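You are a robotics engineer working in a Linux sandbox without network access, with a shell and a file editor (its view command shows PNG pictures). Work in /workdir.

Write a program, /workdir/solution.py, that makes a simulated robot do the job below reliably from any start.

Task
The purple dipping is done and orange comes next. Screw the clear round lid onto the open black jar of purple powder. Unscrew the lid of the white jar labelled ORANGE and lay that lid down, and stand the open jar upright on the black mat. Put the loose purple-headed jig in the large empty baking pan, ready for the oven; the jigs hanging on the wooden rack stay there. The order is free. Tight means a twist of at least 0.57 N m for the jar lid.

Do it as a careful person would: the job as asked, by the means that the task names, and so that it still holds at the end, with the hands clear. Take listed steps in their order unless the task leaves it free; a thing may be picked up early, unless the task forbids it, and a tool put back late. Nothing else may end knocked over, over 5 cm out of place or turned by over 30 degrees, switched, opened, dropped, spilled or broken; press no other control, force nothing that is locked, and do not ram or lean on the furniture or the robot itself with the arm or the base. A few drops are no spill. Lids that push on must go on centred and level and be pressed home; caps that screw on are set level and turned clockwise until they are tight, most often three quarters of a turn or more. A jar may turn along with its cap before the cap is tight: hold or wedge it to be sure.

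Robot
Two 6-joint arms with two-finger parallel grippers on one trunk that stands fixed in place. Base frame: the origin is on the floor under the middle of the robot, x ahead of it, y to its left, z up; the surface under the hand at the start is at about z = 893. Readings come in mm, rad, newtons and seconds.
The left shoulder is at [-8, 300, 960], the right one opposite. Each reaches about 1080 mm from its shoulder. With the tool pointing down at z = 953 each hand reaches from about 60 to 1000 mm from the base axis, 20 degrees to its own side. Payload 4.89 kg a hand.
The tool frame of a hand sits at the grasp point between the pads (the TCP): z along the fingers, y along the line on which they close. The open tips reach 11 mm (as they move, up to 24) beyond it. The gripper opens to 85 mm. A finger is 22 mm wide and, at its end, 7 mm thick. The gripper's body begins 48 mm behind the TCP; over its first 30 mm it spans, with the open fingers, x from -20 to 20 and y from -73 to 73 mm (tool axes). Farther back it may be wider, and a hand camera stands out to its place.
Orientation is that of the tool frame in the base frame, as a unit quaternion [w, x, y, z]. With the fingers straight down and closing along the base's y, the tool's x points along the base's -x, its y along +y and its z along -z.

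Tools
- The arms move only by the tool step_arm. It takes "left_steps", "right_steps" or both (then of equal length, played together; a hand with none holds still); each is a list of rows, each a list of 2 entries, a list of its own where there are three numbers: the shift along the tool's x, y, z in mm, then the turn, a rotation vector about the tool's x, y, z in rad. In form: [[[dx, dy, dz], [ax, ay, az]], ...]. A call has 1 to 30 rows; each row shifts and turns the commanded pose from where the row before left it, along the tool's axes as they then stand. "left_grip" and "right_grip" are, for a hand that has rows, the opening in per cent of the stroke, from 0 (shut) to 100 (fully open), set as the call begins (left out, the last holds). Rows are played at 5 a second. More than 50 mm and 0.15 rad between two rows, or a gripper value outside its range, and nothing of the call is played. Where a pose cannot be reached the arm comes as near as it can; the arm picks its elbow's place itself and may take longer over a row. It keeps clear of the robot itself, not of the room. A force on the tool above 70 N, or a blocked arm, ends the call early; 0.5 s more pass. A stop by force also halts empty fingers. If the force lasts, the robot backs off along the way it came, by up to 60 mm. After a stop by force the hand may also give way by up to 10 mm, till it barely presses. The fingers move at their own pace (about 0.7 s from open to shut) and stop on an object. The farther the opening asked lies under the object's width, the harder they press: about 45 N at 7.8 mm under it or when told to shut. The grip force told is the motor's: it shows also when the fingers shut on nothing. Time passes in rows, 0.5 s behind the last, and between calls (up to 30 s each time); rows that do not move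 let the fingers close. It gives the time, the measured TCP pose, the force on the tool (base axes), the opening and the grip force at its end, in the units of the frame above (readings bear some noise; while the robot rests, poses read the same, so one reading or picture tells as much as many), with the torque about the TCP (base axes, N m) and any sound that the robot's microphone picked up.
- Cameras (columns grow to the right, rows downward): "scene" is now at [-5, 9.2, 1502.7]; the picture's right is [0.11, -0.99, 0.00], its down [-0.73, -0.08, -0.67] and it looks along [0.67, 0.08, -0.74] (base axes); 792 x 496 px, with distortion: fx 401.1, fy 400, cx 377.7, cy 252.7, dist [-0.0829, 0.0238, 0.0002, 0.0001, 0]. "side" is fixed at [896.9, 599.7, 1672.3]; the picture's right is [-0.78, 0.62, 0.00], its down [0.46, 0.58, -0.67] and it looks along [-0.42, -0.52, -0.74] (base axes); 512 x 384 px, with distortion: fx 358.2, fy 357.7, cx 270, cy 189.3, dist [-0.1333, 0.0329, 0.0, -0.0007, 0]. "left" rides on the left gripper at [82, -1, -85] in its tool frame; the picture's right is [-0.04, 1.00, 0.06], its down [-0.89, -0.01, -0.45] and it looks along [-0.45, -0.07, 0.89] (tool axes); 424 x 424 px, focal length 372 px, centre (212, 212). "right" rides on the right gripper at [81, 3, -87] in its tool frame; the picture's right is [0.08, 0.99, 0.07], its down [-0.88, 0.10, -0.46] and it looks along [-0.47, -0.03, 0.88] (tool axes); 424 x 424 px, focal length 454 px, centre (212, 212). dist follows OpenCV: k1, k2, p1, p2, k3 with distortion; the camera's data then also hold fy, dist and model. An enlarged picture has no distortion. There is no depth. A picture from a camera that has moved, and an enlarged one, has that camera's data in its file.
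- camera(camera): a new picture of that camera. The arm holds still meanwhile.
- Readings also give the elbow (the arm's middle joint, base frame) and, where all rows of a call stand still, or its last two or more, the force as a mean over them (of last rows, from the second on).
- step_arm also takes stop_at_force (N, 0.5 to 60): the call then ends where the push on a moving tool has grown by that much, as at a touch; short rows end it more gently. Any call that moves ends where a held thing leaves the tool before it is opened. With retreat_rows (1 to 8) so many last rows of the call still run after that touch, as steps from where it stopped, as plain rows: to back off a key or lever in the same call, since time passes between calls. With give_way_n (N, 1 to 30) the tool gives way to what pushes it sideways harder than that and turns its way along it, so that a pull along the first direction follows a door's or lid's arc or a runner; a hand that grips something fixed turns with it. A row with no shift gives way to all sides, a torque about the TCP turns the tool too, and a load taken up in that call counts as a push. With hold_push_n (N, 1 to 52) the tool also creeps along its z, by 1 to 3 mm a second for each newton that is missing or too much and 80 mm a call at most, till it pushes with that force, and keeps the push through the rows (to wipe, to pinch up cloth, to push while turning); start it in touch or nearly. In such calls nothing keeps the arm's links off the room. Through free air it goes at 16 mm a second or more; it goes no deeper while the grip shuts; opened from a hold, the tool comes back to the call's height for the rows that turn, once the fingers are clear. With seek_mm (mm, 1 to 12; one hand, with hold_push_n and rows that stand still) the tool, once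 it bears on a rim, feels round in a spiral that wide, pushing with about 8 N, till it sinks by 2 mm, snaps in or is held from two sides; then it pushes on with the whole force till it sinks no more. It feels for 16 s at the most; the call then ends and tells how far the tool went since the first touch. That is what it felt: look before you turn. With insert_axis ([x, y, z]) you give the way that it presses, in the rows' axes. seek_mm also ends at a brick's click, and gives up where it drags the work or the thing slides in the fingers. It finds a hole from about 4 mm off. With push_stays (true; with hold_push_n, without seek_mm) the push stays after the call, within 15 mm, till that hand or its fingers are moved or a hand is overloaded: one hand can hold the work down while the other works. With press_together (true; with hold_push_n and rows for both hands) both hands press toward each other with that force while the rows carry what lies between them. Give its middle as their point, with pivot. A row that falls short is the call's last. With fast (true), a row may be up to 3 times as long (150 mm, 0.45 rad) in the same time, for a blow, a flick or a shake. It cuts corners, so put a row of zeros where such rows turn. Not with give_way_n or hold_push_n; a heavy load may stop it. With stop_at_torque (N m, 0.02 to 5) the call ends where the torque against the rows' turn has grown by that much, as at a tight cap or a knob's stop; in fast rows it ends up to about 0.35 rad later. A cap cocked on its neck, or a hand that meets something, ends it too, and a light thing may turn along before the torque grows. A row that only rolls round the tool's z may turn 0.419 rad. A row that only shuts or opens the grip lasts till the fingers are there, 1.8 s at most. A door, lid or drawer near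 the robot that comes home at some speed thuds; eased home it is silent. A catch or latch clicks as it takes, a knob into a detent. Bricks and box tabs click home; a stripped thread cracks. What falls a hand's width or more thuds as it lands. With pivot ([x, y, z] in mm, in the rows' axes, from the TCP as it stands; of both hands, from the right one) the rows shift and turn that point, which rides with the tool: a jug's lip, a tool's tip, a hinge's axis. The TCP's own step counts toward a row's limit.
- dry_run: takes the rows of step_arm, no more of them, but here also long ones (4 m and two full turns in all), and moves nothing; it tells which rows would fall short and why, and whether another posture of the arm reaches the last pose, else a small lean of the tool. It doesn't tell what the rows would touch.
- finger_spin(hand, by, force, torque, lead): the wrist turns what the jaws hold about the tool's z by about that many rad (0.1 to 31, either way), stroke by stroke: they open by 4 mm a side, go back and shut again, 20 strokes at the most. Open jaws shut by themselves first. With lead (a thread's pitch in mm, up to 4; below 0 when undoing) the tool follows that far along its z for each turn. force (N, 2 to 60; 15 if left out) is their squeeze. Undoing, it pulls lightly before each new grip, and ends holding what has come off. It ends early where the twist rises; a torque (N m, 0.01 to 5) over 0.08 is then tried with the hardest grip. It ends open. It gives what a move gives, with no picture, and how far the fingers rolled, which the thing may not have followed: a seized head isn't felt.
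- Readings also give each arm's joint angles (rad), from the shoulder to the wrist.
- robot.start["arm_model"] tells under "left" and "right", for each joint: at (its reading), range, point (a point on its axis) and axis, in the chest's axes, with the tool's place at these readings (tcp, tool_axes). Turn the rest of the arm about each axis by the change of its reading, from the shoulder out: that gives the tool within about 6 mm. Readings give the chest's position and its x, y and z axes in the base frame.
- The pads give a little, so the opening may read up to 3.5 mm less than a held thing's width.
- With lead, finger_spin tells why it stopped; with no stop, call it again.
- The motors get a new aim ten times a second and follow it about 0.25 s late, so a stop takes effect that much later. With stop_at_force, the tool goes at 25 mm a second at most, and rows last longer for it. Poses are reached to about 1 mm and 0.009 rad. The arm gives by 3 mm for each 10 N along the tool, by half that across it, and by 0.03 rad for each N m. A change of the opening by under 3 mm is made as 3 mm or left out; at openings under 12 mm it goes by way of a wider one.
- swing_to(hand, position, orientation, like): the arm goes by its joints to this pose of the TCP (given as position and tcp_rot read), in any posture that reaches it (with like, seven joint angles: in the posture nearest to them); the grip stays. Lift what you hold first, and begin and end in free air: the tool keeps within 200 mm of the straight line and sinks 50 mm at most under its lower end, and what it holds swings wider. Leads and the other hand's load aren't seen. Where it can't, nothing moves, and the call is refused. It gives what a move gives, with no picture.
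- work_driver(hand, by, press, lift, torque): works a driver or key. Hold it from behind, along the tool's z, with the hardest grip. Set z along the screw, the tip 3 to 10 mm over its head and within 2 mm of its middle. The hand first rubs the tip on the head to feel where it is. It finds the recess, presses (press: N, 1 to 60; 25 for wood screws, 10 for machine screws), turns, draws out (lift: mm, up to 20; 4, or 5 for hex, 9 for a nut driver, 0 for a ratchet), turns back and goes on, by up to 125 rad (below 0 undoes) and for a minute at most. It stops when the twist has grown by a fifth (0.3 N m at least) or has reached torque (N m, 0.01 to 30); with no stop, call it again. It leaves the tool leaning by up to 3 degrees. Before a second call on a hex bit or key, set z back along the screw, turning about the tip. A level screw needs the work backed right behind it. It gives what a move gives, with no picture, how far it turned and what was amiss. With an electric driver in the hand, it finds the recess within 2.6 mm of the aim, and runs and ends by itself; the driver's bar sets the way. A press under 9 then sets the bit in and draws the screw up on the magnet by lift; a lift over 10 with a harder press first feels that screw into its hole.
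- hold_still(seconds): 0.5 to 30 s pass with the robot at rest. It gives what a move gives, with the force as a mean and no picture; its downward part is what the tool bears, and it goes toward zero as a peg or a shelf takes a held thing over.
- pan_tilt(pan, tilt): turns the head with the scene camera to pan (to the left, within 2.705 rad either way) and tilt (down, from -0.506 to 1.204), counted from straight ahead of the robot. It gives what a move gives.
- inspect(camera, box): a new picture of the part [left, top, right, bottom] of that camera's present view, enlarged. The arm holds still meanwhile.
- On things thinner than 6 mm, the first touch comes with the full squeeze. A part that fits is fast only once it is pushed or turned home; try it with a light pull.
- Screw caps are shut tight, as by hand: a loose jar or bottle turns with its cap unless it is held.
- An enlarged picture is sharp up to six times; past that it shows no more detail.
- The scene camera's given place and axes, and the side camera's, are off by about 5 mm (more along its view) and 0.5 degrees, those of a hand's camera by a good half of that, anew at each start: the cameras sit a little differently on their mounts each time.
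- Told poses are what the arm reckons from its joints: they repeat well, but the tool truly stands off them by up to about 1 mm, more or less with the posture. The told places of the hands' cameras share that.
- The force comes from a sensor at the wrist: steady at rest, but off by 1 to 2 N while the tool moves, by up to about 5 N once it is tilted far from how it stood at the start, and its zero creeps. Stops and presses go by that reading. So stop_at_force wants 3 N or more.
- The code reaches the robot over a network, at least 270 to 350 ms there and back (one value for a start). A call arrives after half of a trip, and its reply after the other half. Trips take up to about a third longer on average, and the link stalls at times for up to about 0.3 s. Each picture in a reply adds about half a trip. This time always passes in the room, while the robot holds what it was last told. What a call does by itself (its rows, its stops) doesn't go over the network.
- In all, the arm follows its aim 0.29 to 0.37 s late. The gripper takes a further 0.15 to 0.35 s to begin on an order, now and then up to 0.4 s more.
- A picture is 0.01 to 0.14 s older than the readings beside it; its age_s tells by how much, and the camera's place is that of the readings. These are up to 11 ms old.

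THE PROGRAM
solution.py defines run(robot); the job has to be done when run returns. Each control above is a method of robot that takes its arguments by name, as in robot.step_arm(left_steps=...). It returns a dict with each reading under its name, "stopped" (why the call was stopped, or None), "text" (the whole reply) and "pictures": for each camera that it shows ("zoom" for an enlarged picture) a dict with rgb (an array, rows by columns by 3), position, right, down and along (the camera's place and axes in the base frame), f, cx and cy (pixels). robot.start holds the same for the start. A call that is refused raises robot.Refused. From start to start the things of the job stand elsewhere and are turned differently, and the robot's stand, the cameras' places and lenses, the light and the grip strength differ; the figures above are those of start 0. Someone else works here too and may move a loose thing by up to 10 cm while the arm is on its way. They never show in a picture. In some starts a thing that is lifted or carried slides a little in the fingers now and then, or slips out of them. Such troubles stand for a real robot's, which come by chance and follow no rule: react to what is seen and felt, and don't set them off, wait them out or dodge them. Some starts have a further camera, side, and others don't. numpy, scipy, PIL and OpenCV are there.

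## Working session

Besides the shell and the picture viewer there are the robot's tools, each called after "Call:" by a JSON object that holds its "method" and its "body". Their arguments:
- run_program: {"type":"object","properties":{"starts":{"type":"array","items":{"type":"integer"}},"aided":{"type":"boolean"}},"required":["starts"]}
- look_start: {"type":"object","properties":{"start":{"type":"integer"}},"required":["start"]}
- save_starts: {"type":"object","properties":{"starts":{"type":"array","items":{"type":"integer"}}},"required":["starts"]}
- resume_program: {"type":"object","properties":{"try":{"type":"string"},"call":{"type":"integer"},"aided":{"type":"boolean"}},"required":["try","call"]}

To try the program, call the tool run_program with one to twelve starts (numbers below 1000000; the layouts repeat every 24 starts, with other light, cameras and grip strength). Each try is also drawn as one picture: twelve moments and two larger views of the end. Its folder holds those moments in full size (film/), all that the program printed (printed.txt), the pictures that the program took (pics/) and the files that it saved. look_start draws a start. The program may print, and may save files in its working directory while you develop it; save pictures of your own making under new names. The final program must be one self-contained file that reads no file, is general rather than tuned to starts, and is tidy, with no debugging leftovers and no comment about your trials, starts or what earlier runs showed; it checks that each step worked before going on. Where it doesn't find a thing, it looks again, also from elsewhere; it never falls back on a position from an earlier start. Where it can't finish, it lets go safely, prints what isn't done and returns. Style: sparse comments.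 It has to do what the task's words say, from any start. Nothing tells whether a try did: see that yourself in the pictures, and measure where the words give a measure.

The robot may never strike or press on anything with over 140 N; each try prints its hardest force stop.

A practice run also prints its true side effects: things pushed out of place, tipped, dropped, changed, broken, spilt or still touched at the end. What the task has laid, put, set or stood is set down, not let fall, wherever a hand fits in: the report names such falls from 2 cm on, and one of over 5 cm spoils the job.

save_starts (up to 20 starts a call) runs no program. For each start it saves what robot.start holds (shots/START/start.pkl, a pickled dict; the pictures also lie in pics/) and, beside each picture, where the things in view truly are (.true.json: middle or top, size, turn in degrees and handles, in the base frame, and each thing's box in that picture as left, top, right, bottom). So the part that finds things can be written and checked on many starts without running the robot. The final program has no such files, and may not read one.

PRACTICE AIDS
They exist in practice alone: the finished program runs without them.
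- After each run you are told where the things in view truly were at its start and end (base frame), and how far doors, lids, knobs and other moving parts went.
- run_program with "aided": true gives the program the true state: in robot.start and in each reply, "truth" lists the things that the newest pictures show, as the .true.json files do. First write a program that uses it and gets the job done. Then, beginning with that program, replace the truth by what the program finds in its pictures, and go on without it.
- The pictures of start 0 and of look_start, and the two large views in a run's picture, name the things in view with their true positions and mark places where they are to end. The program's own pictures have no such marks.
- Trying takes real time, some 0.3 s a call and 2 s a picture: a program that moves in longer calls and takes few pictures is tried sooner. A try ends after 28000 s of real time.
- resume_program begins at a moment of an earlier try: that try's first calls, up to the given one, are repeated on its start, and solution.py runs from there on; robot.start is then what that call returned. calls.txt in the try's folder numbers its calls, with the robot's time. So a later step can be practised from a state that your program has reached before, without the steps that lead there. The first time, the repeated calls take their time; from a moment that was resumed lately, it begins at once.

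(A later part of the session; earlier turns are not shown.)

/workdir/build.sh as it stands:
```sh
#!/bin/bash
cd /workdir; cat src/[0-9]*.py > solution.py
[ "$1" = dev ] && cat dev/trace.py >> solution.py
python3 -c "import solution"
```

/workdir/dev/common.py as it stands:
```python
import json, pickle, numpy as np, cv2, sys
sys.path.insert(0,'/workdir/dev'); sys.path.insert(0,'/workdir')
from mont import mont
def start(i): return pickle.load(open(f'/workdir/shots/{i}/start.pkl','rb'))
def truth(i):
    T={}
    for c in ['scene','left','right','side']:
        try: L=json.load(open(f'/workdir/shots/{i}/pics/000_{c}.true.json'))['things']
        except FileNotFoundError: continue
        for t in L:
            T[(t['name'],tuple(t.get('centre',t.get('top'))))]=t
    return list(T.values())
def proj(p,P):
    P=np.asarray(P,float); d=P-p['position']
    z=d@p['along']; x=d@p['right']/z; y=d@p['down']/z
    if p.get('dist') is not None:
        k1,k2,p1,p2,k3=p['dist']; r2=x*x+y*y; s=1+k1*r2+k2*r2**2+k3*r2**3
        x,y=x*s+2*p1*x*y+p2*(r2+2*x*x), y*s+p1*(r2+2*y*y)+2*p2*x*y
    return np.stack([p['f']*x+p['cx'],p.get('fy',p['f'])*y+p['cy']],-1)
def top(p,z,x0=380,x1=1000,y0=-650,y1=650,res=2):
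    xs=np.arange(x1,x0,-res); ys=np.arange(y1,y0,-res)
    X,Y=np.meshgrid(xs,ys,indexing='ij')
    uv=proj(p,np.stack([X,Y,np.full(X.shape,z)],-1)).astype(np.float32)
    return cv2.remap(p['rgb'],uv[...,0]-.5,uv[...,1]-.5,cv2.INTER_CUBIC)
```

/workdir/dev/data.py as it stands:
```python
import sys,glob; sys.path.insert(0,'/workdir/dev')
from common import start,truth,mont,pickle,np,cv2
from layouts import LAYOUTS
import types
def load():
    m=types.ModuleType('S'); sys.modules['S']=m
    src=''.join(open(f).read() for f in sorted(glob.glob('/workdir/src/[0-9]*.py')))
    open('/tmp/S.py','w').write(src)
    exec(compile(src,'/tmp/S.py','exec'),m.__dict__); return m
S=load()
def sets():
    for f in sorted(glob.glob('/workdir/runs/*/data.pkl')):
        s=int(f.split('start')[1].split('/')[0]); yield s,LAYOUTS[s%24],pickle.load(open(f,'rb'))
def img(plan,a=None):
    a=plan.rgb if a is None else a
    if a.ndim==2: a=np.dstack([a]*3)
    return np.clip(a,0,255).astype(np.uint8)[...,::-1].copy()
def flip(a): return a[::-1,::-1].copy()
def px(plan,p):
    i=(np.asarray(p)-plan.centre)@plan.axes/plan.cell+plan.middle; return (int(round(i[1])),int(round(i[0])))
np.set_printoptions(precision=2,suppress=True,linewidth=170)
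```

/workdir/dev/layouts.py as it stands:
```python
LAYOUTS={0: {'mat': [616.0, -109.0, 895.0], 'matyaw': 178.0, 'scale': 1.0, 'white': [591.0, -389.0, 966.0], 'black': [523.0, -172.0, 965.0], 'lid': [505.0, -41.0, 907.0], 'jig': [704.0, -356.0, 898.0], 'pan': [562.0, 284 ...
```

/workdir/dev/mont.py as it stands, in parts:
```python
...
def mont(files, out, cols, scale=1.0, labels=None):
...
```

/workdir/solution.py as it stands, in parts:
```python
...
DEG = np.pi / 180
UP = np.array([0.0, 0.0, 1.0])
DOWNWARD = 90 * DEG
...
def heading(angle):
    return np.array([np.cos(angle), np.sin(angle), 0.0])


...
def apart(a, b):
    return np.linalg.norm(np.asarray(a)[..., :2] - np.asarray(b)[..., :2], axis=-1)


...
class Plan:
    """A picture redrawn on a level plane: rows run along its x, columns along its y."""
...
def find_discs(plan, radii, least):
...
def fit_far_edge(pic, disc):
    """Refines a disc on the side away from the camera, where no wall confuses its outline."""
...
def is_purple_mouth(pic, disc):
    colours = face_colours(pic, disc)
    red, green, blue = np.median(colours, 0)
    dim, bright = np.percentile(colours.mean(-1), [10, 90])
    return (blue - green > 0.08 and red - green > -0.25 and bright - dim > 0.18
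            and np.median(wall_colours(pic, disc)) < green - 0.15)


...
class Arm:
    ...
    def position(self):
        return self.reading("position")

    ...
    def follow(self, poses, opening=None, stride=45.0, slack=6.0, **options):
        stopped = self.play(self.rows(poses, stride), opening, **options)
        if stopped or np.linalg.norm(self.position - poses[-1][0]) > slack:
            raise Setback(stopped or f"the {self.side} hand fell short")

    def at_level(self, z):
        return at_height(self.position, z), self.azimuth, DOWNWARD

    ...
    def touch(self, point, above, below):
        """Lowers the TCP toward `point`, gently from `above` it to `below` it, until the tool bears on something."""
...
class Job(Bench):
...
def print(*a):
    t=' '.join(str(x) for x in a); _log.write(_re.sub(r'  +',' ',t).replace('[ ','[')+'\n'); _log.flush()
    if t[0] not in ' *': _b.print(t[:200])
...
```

```bash
cd /workdir
echo ---0; grep -n "leave_jar\|carry\|set_down\|not clear\|>>" runs/011_start0/trace.txt | cut -c1-190; grep -B3 "not clear" runs/011_start0/trace.txt | cut -c1-150; echo ---6; grep -n "hold<\|plan_hold\|feel Disc\|>>" runs/011_start6/trace.txt | head -16 | cut -c1-170; echo ---4;  grep -n "hold<\|plan_hold\|feel Disc\|>>\|Setback\|locate " runs/011_start4/trace.txt | grep -v "views<"| head -40 | cut -c1-150
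```

```text
---0
45: >> the right tool went since the first touch: [-5.4, 1.3, 0.0]
72: >> stopped in row 10 (right hand): the torque grew by the amount asked; the commanded pose is now the measured one
82:The hands are not clear: the right hand fell short
98: 255.6 r carry<move_orange_jar<open_orange_jar [494.4 60.1 1000.5] az 180 gap 65.3/44 F [0.2 0.1 1.1] Tz -0.01 
99: 257.6 r touch<set_down<move_orange_jar [494.5 59.8 979.3] az 180 gap 65.3/44 F [0.3 0.8 -0.5] Tz 0.00 
100: 259.9 r touch<set_down<move_orange_jar [494.7 59.7 970.8] az 180 gap 65.3/44 F [1. 0.2 1.2] Tz 0.02 STOP
101: 261.5 r grip<set_down<move_orange_jar [494.7 59.7 970.8] az 180 gap 80.0/0 F [0.8 0.2 0.6] Tz 0.02 
150: 359.8 r leave_jar<open_orange_jar [516.3 -38.7 1000.1] az 298 gap 65.7/45 F [-0.3 -0.3 0.7] Tz 0.01 
151: 364.4 r carry<lay_lid<open_orange_jar [590.7 -387.4 948.6] az 260 gap 65.3/42 F [-0.3 0.8 -0.2] Tz -0.02 
152: 366.4 r touch<set_down<lay_lid [591.2 -388. 923.7] az 260 gap 65.3/43 F [0. 0. 0.1] Tz 0.02 
153: 369.5 r touch<set_down<lay_lid [590.9 -388.1 911.7] az 260 gap 65.3/43 F [-0.3 0.1 1.9] Tz 0.02 STOP
154: 371.1 r grip<set_down<lay_lid [590.9 -388.2 911.8] az 260 gap 80.0/0 F [-0.1 0.9 0.6] Tz 0.01 
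166: 409.4 r carry<move_jig<put_jig_in_pan [571.1 270.2 956.7] az 138 gap 17.2/45 F [0.1 0.3 -0.2] Tz 0.01 
167: 411.5 r touch<set_down<move_jig [572. 271.5 930.1] az 138 gap 17.2/45 F [-0.5 0.6 0.6] Tz 0.03 
168: 414.2 r touch<set_down<move_jig [571.9 271.4 921.9] az 138 gap 17.2/45 F [-0.4 0.4 1.7] Tz 0.02 STOP
169: 415.8 r grip<set_down<move_jig [571.9 271.4 921.9] az 138 gap 31.6/0 F [0. 0.5 1. ] Tz 0.02 
 215.8 r grip<tighten<screw_on [517.2 -169.9 978.7] az 258 gap 78.4/0 F [-0.7 1.3 -0.6] Tz 0.00 
The purple jar is shut with 0.91 N m.
 219.1 r park<let_go<clear_hands [323.6 -424.2 1174.5] az 179 gap 85.2/0 F [0.1 0.9 0.2] Tz -0.02 
The hands are not clear: the right hand fell short
---6
23:* feel Disc[598.1 160.8 815.9] r24.6 s0.00 
45:* plan_hold 30 4.71 
46: 124.3 l hold<screw_on<shut_purple_jar [598.8 232.5 812.8] az 270 gap 85.2/0 F [2.3 -1.7 -1.2] Tz -0.27 
47: 128.2 l hold<screw_on<shut_purple_jar [599.2 168.9 783.4] az 270 gap 85.2/0 F [1.7 -1.8 -2. ] Tz -0.21 
69: >> stopped in row 23 (right hand): the torque grew by the amount asked; the commanded pose is now the measured one
90:* feel Disc[695.4 -221.2 816.6] r27.4 s0.92 
106:* feel Disc[640.1 -2.8 818.8] r29.0 s1.00 
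111:* plan_hold 28.80 4.08 
112: 281.7 l hold<unscrew<open_orange_jar [681.4 53.5 813. ] az 234 gap 85.2/0 F [3.2 -1.4 -0.7] Tz -0.38 
113: 285.6 l hold<unscrew<open_orange_jar [649. 8.5 788.6] az 234 gap 85.2/0 F [1.9 -3.1 2.5] Tz -0.40 STOP
126:* feel Disc[638.5 -3.8 818.7] r28.2 s1.00 
131:* plan_hold 28.71 4.08 
132: 330.9 l hold<unscrew<open_orange_jar [682.1 54.1 813.1] az 234 gap 85.2/0 F [3. -0.8 -0.1] Tz -0.30 
133: 335.0 l hold<unscrew<open_orange_jar [648.9 7.8 788.3] az 234 gap 85.2/0 F [2.1 -3.2 1.9] Tz -0.41 STOP
146:* feel Disc[638.6 -3.6 818.8] r28.2 s1.00 
151:* plan_hold 28.66 4.08 
---4
8:* locate clear lid Disc[548.4 84.2 1018. ] r31.6 s0.98 pic 
9:* locate purple jar Disc[627.7 225.9 1073. ] r28.4 s0.85 pic 
11:Setback in shut_purple_jar: a thing is not where it was seen
13:* locate clear lid Disc[548.4 84.2 1018. ] r31.6 s0.98 pic 
14:* locate purple jar Disc[606.9 220.7 1073. ] r28.4 s0.73 pic 
18:Setback in shut_purple_jar: a thing is not where it was seen
20:* locate clear lid Disc[548.4 84.2 1018. ] r31.6 s0.98 pic 
30:* locate purple jar Disc[627.7 225.9 1073. ] r28.4 s0.85 pic 
44:* feel Disc[619.8 224.4 1077.2] r30.7 s0.00 
61: >> the left tool went since the first touch: [2.8, 2.6, -5.5]
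62: >> stopped in row 3 (left hand): it sank and bears again, or is held from two sides; the commanded pose is now the measured one
65:* plan_hold 30 1.99 
66: 184.2 r hold<screw_on<shut_purple_jar [650.2 161. 1068. ] az 114 gap 84.7/0 F [1.5 0.6 1.6] Tz 0.31 
67: 188.2 r hold<screw_on<shut_purple_jar [626.5 220.4 1039.6] az 114 gap 84.7/0 F [2.1 0. 2.5] Tz 0.34 
89: >> stopped in row 20 (left hand): the torque grew by the amount asked; the commanded pose is now the measured one
107:* locate orange jar Disc[692.2 -277.7 1073. ] r32.4 s0.98 pic 
114:* feel Disc[697.8 -280.8 1078. ] r33.7 s0.96 
130:* feel Disc[668.8 -33.3 1080.2] r33.3 s0.97 
135:* plan_hold 30 4.40 
136: 344.6 l hold<unscrew<open_orange_jar [690.7 33.4 1069.1] az 252 gap 85.3/0 F [0.1 0.5 0.1] Tz 0.04 
137: 348.7 l hold<unscrew<open_orange_jar [672.2 -24.8 1044.8] az 252 gap 85.3/0 F [0.3 -0.9 3.3] Tz -0.04 STOP
138:Setback in open_orange_jar: stopped in row 14 (left hand): the force on the tool changed by as much as was asked; the commanded pose now lies on t
143:* locate orange jar Disc[672.2 -33.8 1073. ] r32.4 s0.98 pic 
150:* feel Disc[669.6 -34.2 1080.4] r34.3 s1.00 
166:* feel Disc[581.3 -43.5 1080.3] r32.7 s1.00 
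171:* plan_hold 30 4.08 
172: 420.2 l hold<unscrew<open_orange_jar [623.5 15.6 1068.9] az 234 gap 85.3/0 F [0.3 0.5 -0.4] Tz 0.04 
173: 424.2 l hold<unscrew<open_orange_jar [586.3 -36.5 1039.9] az 234 gap 85.3/0 F [0.5 1. -0.4] Tz 0.07 
214:* locate baking pan Rect[583.7 459.6 1019. ] [287.5 200.2] 13 s0.77 pic 
215:* locate purple jig Jig[782. -229.6 1011. ] 148 s0.49 pic 
229:* locate baking pan Rect[583.5 459.6 1019. ] [287.5 200. ] 13 s0.77 pic 
230:* locate purple jig Jig[607.1 58.2 1011. ] 147 s0.48 pic 
244:* locate baking pan Rect[583.7 459.5 1019. ] [287.4 200.1] 13 s0.77 pic 
245:* locate purple jig Jig[612. 449.2 1011. ] 145 s0.50 pic 
```

View /workdir/runs/011_start6/film.png

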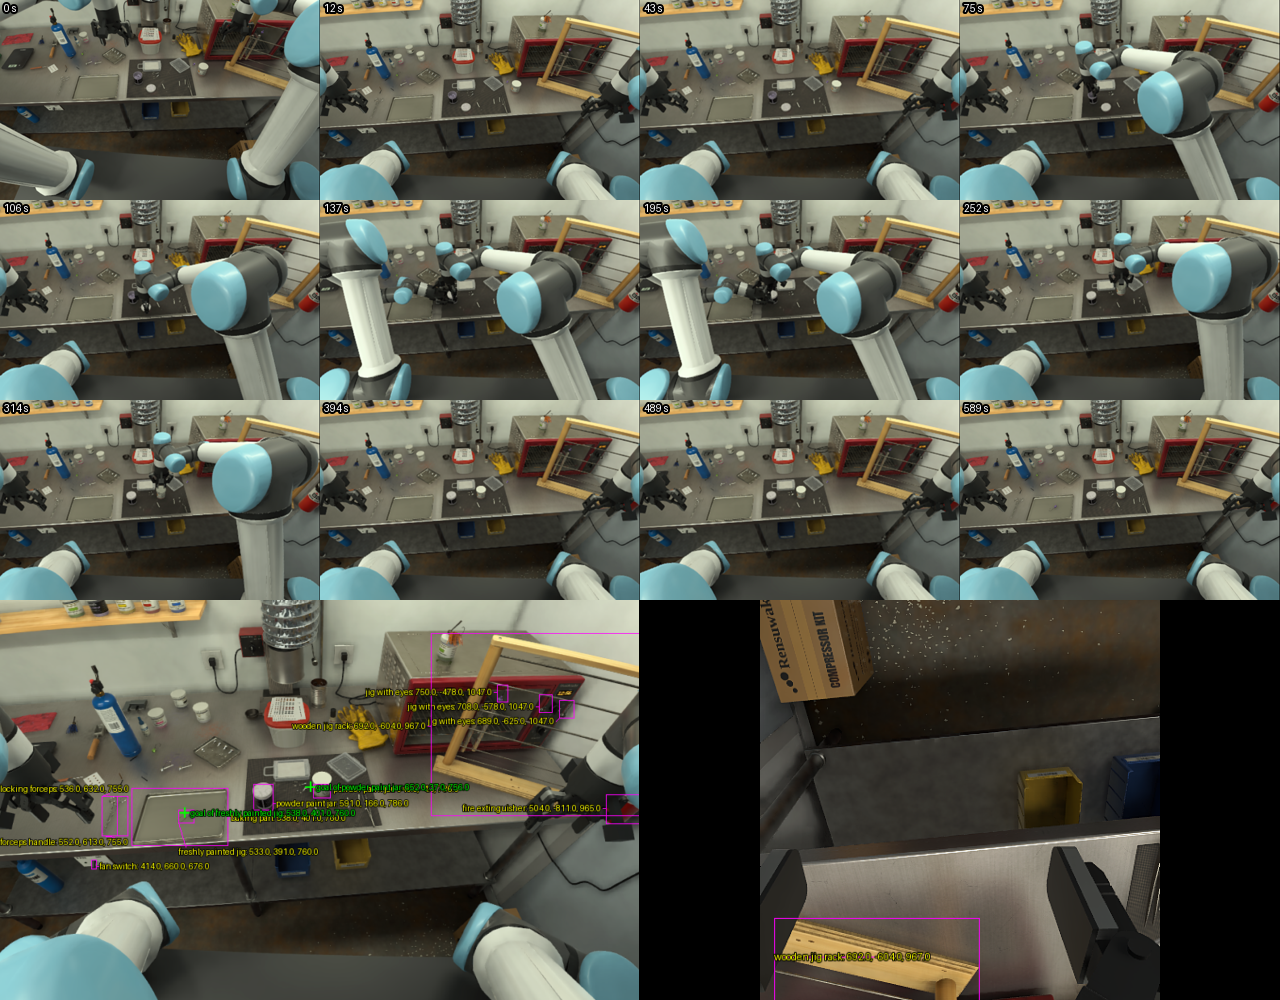

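```bash
cd /workdir && for s in 0 6 12; do echo --- $s; grep "measure\|feel Disc\|seat_lid\|pick_up \|since the first\|>> stopped in row . \|tighten\|take<hold\|Setback in shut\|sight Disc" runs/011_start$s/trace.txt | sed '/grip<tighten/q' | cut -c1-150; done; echo --- 4; sed -n '8,18p;30,44p' runs/011_start4/trace.txt | cut -c1-120;  python3 - <<'E'
import sys; sys.path.insert(0,'dev')
from data import *
ims=[];lab=[]
for s,k in ((4,6),(6,4),(12,5)):
    P=pickle.load(open(f'runs/011_start{s}/pics.pkl','rb'))
    for i,(n,w,p) in [(i,x) for i,x in enumerate(P) if 'sight' in x[1]][:k]: ims.append(p['rgb'][...,::-1]); lab.append(f'{s}:{i} {n}')
mont(ims,'view/a.png',5,.85,lab)
E
```

```text
--- 0
* sight Disc[523.9 -176.6 960.6] r29.7 s0.83 
* sight Disc[520.9 -165.7 960.6] r29.9 s1.00 
* sight Disc[521.2 -166. 960.6] r29.9 s0.99 
* sight Disc[524.5 -177. 960.6] r29.6 s0.93 
* measure Disc[522.9 -171.5 960.6] r29.8 s0.00 
* feel Disc[522.9 -171.5 964.9] r29.8 s0.00 
* sight Disc[504.8 -43.9 905.6] r32.7 s1.00 
* sight Disc[504.3 -36.2 905.6] r32.8 s1.00 
* sight Disc[504.4 -36.2 905.6] r32.8 s1.00 
* sight Disc[504.6 -44. 905.6] r32.8 s1.00 
* measure Disc[504.5 -40.1 905.6] r32.8 s0.00 
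* sight Disc[504.5 -39.8 905.6] r32.7 s1.00 
 103.7 r grip<take<pick_up [504.6 -40. 913.7] az 180 gap 65.7/44 F [0. 0.3 -0.7] Tz 0.02 
* pick_up 19.10 
 107.1 r seat_lid<shut_purple_jar [521.7 -170.9 998.1] az 180 gap 65.7/44 F [-1. 1.3 0.6] Tz 0.01 
 108.3 r touch<seat_lid<shut_purple_jar [523.2 -172. 998. ] az 180 gap 65.7/44 F [-0.4 0.6 0.4] Tz 0.01 
 111.7 r touch<seat_lid<shut_purple_jar [523.1 -171.8 983.7] az 180 gap 65.7/44 F [-0.1 0.4 2.2] Tz 0.02 STOP
 129.8 r seat_lid<shut_purple_jar [517.9 -170.3 977.8] az 180 gap 65.7/45 F [1.8 -2.3 6.8] Tz 0.00 
 >> the right tool went since the first touch: [-5.4, 1.3, 0.0]
 145.4 l grip<take<hold [521.5 -162.9 927.3] az 246 gap 57.2/44 F [1.9 -3.4 3.3] Tz -0.45 
 >> stopped in row 10 (right hand): the torque grew by the amount asked; the commanded pose is now the measured one
 205.5 r grip<regrip<tighten [517.5 -170. 977.2] az 258 gap 78.4/0 F [-0.5 0.5 0.8] Tz 0.01 
--- 6
* sight Disc[593. 159.9 820.7] r24.6 s1.00 
* sight Disc[602.5 161.5 820.7] r24.7 s1.00 
* sight Disc[602.9 161.6 820.7] r24.6 s0.97 
* sight Disc[593.4 160. 820.7] r24.5 s1.00 
* measure Disc[598.1 160.8 820.7] r24.6 s0.00 
* feel Disc[598.1 160.8 815.9] r24.6 s0.00 
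* sight Disc[544.8 78.4 765.7] r28.3 s0.97 
* sight Disc[551.2 83.7 765.7] r28.4 s1.00 
* sight Disc[551.4 83.9 765.7] r28.4 s1.00 
* sight Disc[544.9 78.2 765.7] r28.4 s0.99 
* measure Disc[548.2 81.1 765.7] r28.4 s0.00 
* sight Disc[548.1 81. 765.7] r28.3 s1.00 
 109.5 r grip<take<pick_up [548.7 80.8 776.2] az 280 gap 57.1/34 F [-0.1 0.5 0.1] Tz 0.00 
* pick_up 21.50 
 112.4 r seat_lid<shut_purple_jar [598.3 160.9 850.3] az 280 gap 57.1/33 F [0.3 0. 0.5] Tz 0.01 
 116.5 r touch<seat_lid<shut_purple_jar [598.8 160.9 832. ] az 280 gap 57.1/34 F [-0.1 0.7 1.5] Tz -0.01 STOP
 130.9 l grip<take<hold [599.2 168.9 783.4] az 270 gap 48.7/33 F [2.1 -1.7 -1.6] Tz -0.24 
 >> stopped in row 23 (right hand): the torque grew by the amount asked; the commanded pose is now the measured one
 196.5 r grip<regrip<tighten [598.8 161.3 830.9] az 251 gap 69.1/0 F [0. 0. -0.2] Tz 0.00 
--- 12
* sight Disc[507. -32.2 878.1] r26.9 s0.98 
* sight Disc[508.6 -25.7 878.1] r27.5 s0.66 
* sight Disc[515.5 -29.8 878.1] r25.3 s0.68 
* sight Disc[506.7 -32.3 878.1] r26.8 s0.99 
* measure Disc[511.1 -31. 878.1] r26.1 s0.00 
* feel Disc[511.1 -31. 877.3] r26.1 s0.00 
* sight Disc[509.8 71.4 823.1] r30.3 s1.00 
* sight Disc[512.8 78.5 823.1] r30.3 s1.00 
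* measure Disc[511.3 74.9 823.1] r30.3 s0.00 
* sight Disc[510.8 74.9 823.1] r30.3 s1.00 
 96.5 r grip<take<pick_up [511.9 74.9 832.3] az 260 gap 59.2/51 F [0.3 -0.3 0. ] Tz -0.02 
* pick_up 20.20 
 99.6 r seat_lid<shut_purple_jar [510.3 -31.2 911.4] az 260 gap 59.2/51 F [-0.1 -0.2 0. ] Tz -0.01 
 102.9 r touch<seat_lid<shut_purple_jar [511.3 -30.6 897.9] az 260 gap 59.2/52 F [-0.3 -0.3 1.5] Tz -0.01 STOP
 120.6 r seat_lid<shut_purple_jar [513.3 -38.2 895.4] az 260 gap 59.2/52 F [1.5 2.6 6.6] Tz -0.03 
 >> the right tool went since the first touch: [2.1, -7.4, -2.2]
 123.0 r leave_jar<seat_lid<shut_purple_jar [510. 67.9 905.3] az 260 gap 59.2/52 F [-0.2 -0.5 0.1] Tz -0.01 
 124.7 r carry<lay_lid<seat_lid [510.9 75. 866.1] az 260 gap 59.2/51 F [-0.2 -1. 0.6] Tz 0.03 
Setback in shut_purple_jar: the lid did not go over the neck
* sight Disc[507.3 -35.6 878.1] r26.4 s0.94 
* sight Disc[507.3 -36.2 878.1] r26.6 s0.86 
* measure Disc[507.3 -35.9 878.1] r26.5 s0.00 
* feel Disc[507.3 -35.9 875.8] r26.5 s0.00 
* sight Disc[511.8 75. 823.1] r30.2 s1.00 
* sight Disc[511.7 75.2 823.1] r30.2 s1.00 
* measure Disc[511.8 75.1 823.1] r30.2 s0.00 
* sight Disc[511.9 75.2 823.1] r30.3 s1.00 
 185.7 r grip<take<pick_up [511.7 74.8 832.4] az 210 gap 58.9/52 F [0.2 0.1 0. ] Tz 0.00 
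* pick_up 20.30 
 188.7 r seat_lid<shut_purple_jar [506.9 -36.3 909.8] az 210 gap 58.9/52 F [0.5 0. 0.7] Tz -0.01 
 192.7 r touch<seat_lid<shut_purple_jar [507.4 -36.4 890.1] az 210 gap 58.9/51 F [-0.1 -0.3 0.9] Tz 0.00 STOP
 207.9 l grip<take<hold [509.7 -28.2 839.8] az 258 gap 52.0/51 F [-1.3 -0.4 -1.2] Tz 0.18 
 >> stopped in row 23 (right hand): the torque grew by the amount asked; the commanded pose is now the measured one
 274.6 r grip<regrip<tighten [507.8 -36.6 891.4] az 240 gap 70.7/0 F [-0.1 -0.3 0.8] Tz 0.00 
--- 4
* locate clear lid Disc[548.4 84.2 1018. ] r31.6 s0.98 pic 
* locate purple jar Disc[627.7 225.9 1073. ] r28.4 s0.85 pic 
 51.2 l travel<sight<<genexpr> [627.6 226.8 1143.1] az 225 gap 85.3/0 F [0.1 0.4 0.3] Tz -0.01 
Setback in shut_purple_jar: a thing is not where it was seen
 55.3 l park<let_go<clear_hands [329.7 479. 1287.8] az 180 gap 85.3/0 F [0.4 -0.2 -0.3] Tz -0.01 
* locate clear lid Disc[548.4 84.2 1018. ] r31.6 s0.98 pic 
* locate purple jar Disc[606.9 220.7 1073. ] r28.4 s0.73 pic 
 61.0 l travel<sight<<genexpr> [605.7 219.8 1142.4] az 225 gap 85.3/0 F [0.2 0.4 0.4] Tz -0.01 
* sight Disc[623.2 226.4 1073. ] r30.2 s0.70 
 68.3 l travel<sight<<genexpr> [607.3 220.8 1142.6] az 45 gap 85.3/0 F [0.2 0.1 0.3] Tz 0.00 
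Setback in shut_purple_jar: a thing is not where it was seen
* locate purple jar Disc[627.7 225.9 1073. ] r28.4 s0.85 pic 
 109.2 l travel<sight<<genexpr> [627.6 226. 1141.7] az 225 gap 85.3/0 F [-0.1 0.3 0.5] Tz -0.01 
* sight Disc[622. 226.3 1073. ] r30.0 s0.69 
 115.5 l travel<sight<<genexpr> [627.7 226. 1143.5] az 45 gap 85.3/0 F [-0.1 0.5 0.3] Tz -0.02 
* sight Disc[616.6 222.5 1073. ] r31.3 s1.00 
 117.5 l travel<sight<<genexpr> [619.3 224.4 1143.4] az 45 gap 85.3/0 F [0.6 0.3 0.6] Tz -0.01 
* sight Disc[617. 222.5 1073. ] r31.3 s1.00 
 123.9 l travel<sight<<genexpr> [619.5 224.2 1143.5] az 225 gap 85.3/0 F [0.1 0.3 0.4] Tz -0.02 
* sight Disc[622.6 226.3 1073. ] r30.0 s0.76 
* measure Disc[619.8 224.4 1073. ] r30.7 s0.00 
 126.4 l feel<shut_purple_jar [619.6 224.5 1115.8] az 225 gap 52.5/0 F [-0.1 0.1 -0.1] Tz -0.01 
 127.8 l touch<feel<shut_purple_jar [619.6 224.6 1107.9] az 225 gap 52.5/0 F [0.1 0.3 0.5] Tz 0.01 
 130.7 l touch<feel<shut_purple_jar [619.5 224.3 1098. ] az 225 gap 52.5/0 F [0.5 0.4 1.6] Tz -0.01 STOP
 131.9 l feel<shut_purple_jar [619.5 224.4 1105.8] az 225 gap 52.5/0 F [-0.1 0. -0.3] Tz -0.02 
* feel Disc[619.8 224.4 1077.2] r30.7 s0.00 
```

View /workdir/view/a.png

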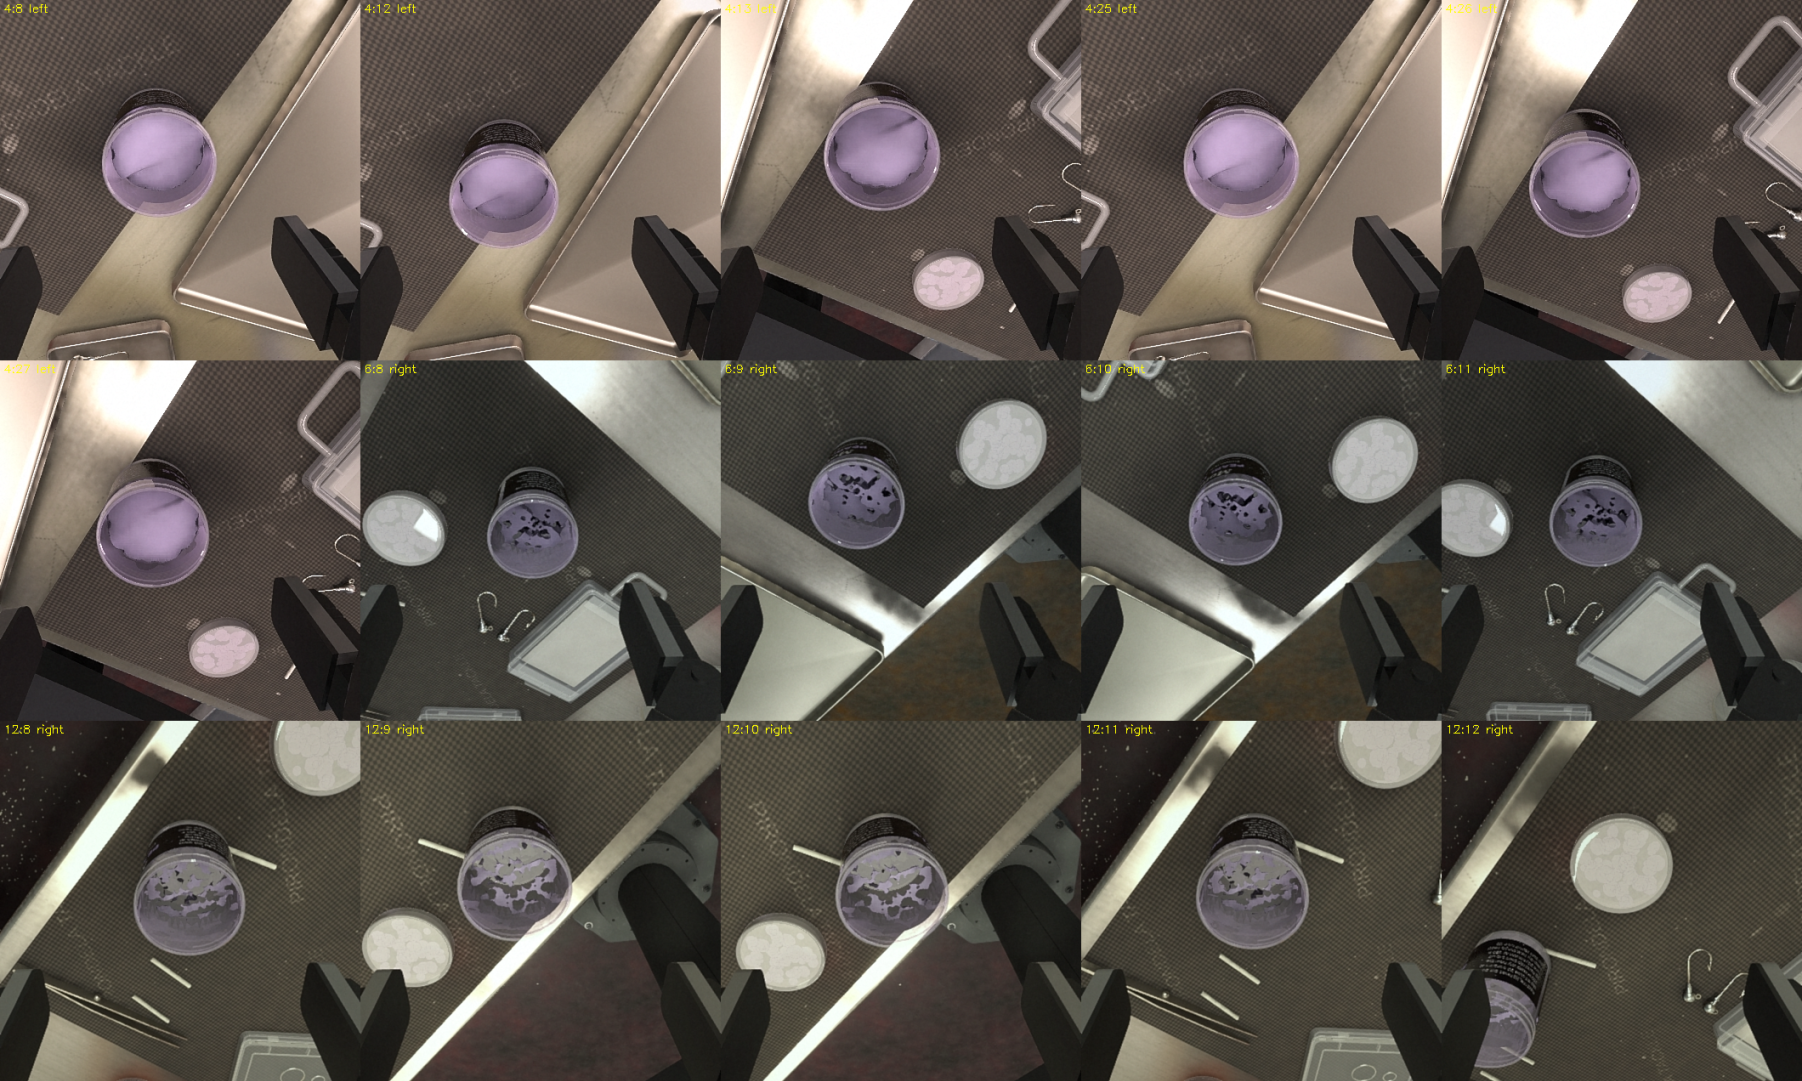

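```bash
cd /workdir
cat > /tmp/t4.py <<'E'
import sys,glob; sys.path.insert(0,'/workdir/dev')
from data import *
def cases():
    for s,L,D in sets():
        for r in D['black']: yield s,L,r['pictures']['right']
    for f in sorted(glob.glob('/workdir/runs/011*/pics.pkl')):
        s=int(f.split('start')[1].split('/')[0]); L=LAYOUTS[s%24]
        for n,w,p in [x for x in pickle.load(open(f,'rb')) if 'sight' in x[1]][:{4:7,0:2,6:2}.get(s,4)]: yield s,L,p
ims=[];lab=[]
for s,L,pic in cases():
    T=np.array(L['black']); plan=S.Plan(pic,T,90,.7)
    ds=[d for d in S.find_discs(plan,np.arange(22,39,.8),.6) if S.apart(d.centre,T)<45]
    d=min(ds,key=lambda d:S.apart(d.centre,T)); f=S.fit_far_edge(pic,d)
    t='%d %.2f r%.1f -> %s r%.1f %.2f'%(s,d.score,d.radius/L['scale'],(f.centre-T)[:2].round(1),f.radius/L['scale'],f.score)
    print(t,S.is_purple_mouth(pic,d),[(round(S.apart(e.centre,T)),round(e.radius/L['scale']),round(float(e.score),2)) for e in ds if e is not d and e.score>.68])
    if f.score<.95:
        v=S.Plan(pic,T,40,.22); im=img(v)
        for a in np.arange(0,360,6)*S.DEG: cv2.circle(im,px(v,f.centre+f.radius*S.heading(a)),1,(0,255,0),-1)
        ims.append(flip(im)); lab.append(t)
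mont(ims[:15],'view/a.png',5,1,lab)
E
python3 /tmp/t4.py
./build.sh dev; cat >> solution.py <<'E'
def _seat(self, arm, rim, hang):
    on_rim = rim.centre + hang * UP; az=arm.azimuth
    arm.follow([arm.at_level(on_rim[2] + 14), (on_rim + 14 * UP, az, DOWNWARD)], stride=20.0)
    for name,d in (('x',heading(az)),('y',heading(az+90*DEG))):
        out=[]
        for o in (2.4,-2.4,2,-2,1.6,-1.6,1.2,-1.2,.8,-.8,.4,-.4,0):
            p=on_rim+o*d
            arm.follow([arm.at_level(on_rim[2]+3),(p+3*UP,az,DOWNWARD)],stride=5.)
            arm.touch(p,5,8); out.append((round(float((arm.position-on_rim)@d),1),round(float(arm.position[2]-on_rim[2]),1)))
        print(name,'gap',arm.opening,sorted(out))
    raise SystemExit
Job.seat_lid=_seat
_r2=run
def run(robot):
    try: _r2(robot)
    except SystemExit: pass
E
```

```text
100 0.86 r27.5 -> [-0.2 -3.1] r28.4 0.81 True []
100 0.86 r26.7 -> [-0.7 -3.2] r28.3 0.70 True []
101 0.92 r29.4 -> [ 2.9 -1.4] r29.1 0.91 True []
101 0.98 r30.2 -> [-1.9  0.1] r29.0 0.98 True []
102 0.98 r28.9 -> [ 1.1 -1. ] r28.4 1.00 True []
102 0.98 r28.9 -> [-0.5  0.4] r28.4 1.00 True []
103 0.91 r28.6 -> [-0.4 -0.8] r27.6 0.67 True []
103 0.96 r30.4 -> [1.2 0.7] r29.0 0.99 True []
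104 0.97 r30.3 -> [-0.  -0.5] r29.4 1.00 True []
104 0.98 r30.3 -> [ 0.2 -0.4] r29.4 1.00 True []
105 0.92 r29.1 -> [3.  1.7] r29.3 0.98 True []
105 0.92 r29.9 -> [-2.2 -2.4] r29.1 0.95 True []
106 0.92 r28.7 -> [-3.1 -0.9] r29.3 0.63 True []
106 0.96 r30.3 -> [3.7 1.3] r29.1 0.98 True []
107 0.97 r29.4 -> [3.  1.2] r28.7 0.95 True []
107 0.91 r28.5 -> [-3.1 -0.9] r28.4 0.96 True []
96 0.93 r28.4 -> [1.  1.4] r28.8 0.97 True []
96 0.95 r30.0 -> [ 0.9 -0.1] r28.8 1.00 True []
97 0.88 r30.2 -> [-4.2  1.4] r29.6 0.68 True []
97 0.91 r30.2 -> [ 2.9 -1.6] r29.4 0.95 True []
98 0.85 r30.0 -> [0.6 2.1] r29.2 0.80 True []
98 0.86 r30.0 -> [-1.1 -3.1] r29.3 0.93 True []
99 0.85 r29.7 -> [-1.5  3.4] r29.8 0.93 True []
99 0.90 r28.9 -> [ 0.8 -2.1] r29.6 0.99 True []
0 0.94 r28.4 -> [-0.1 -3.1] r28.8 0.81 True []
0 0.94 r29.2 -> [-0.   4.4] r29.1 1.00 True []
12 0.93 r30.4 -> [-1.4 -4.9] r29.4 0.99 True []
12 0.88 r29.5 -> [1.  0.8] r30.1 0.66 True []
12 0.83 r29.5 -> [1.4 1.6] r29.2 0.77 True []
12 0.94 r30.4 -> [-1.7 -4.9] r29.4 1.00 True []
4 0.93 r30.7 -> [-0.4  0.3] r30.1 0.85 True []
4 0.92 r29.1 -> [ 0.9 -0.4] r29.1 0.68 True []
4 0.96 r30.7 -> [-0.7 -0.7] r30.1 1.00 True []
4 0.92 r30.7 -> [ 0.3 -0.4] r29.0 0.71 True []
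4 0.95 r29.9 -> [-1.3 -0.8] r30.2 1.00 True []
4 0.95 r29.9 -> [-1.1 -0.8] r30.2 1.00 True []
4 0.92 r30.7 -> [ 0.7 -0.4] r29.0 0.75 True []
6 0.95 r28.0 -> [-3. -3.] r29.0 1.00 True []
6 0.96 r29.8 -> [3.4 2.3] r29.1 1.00 True []
```

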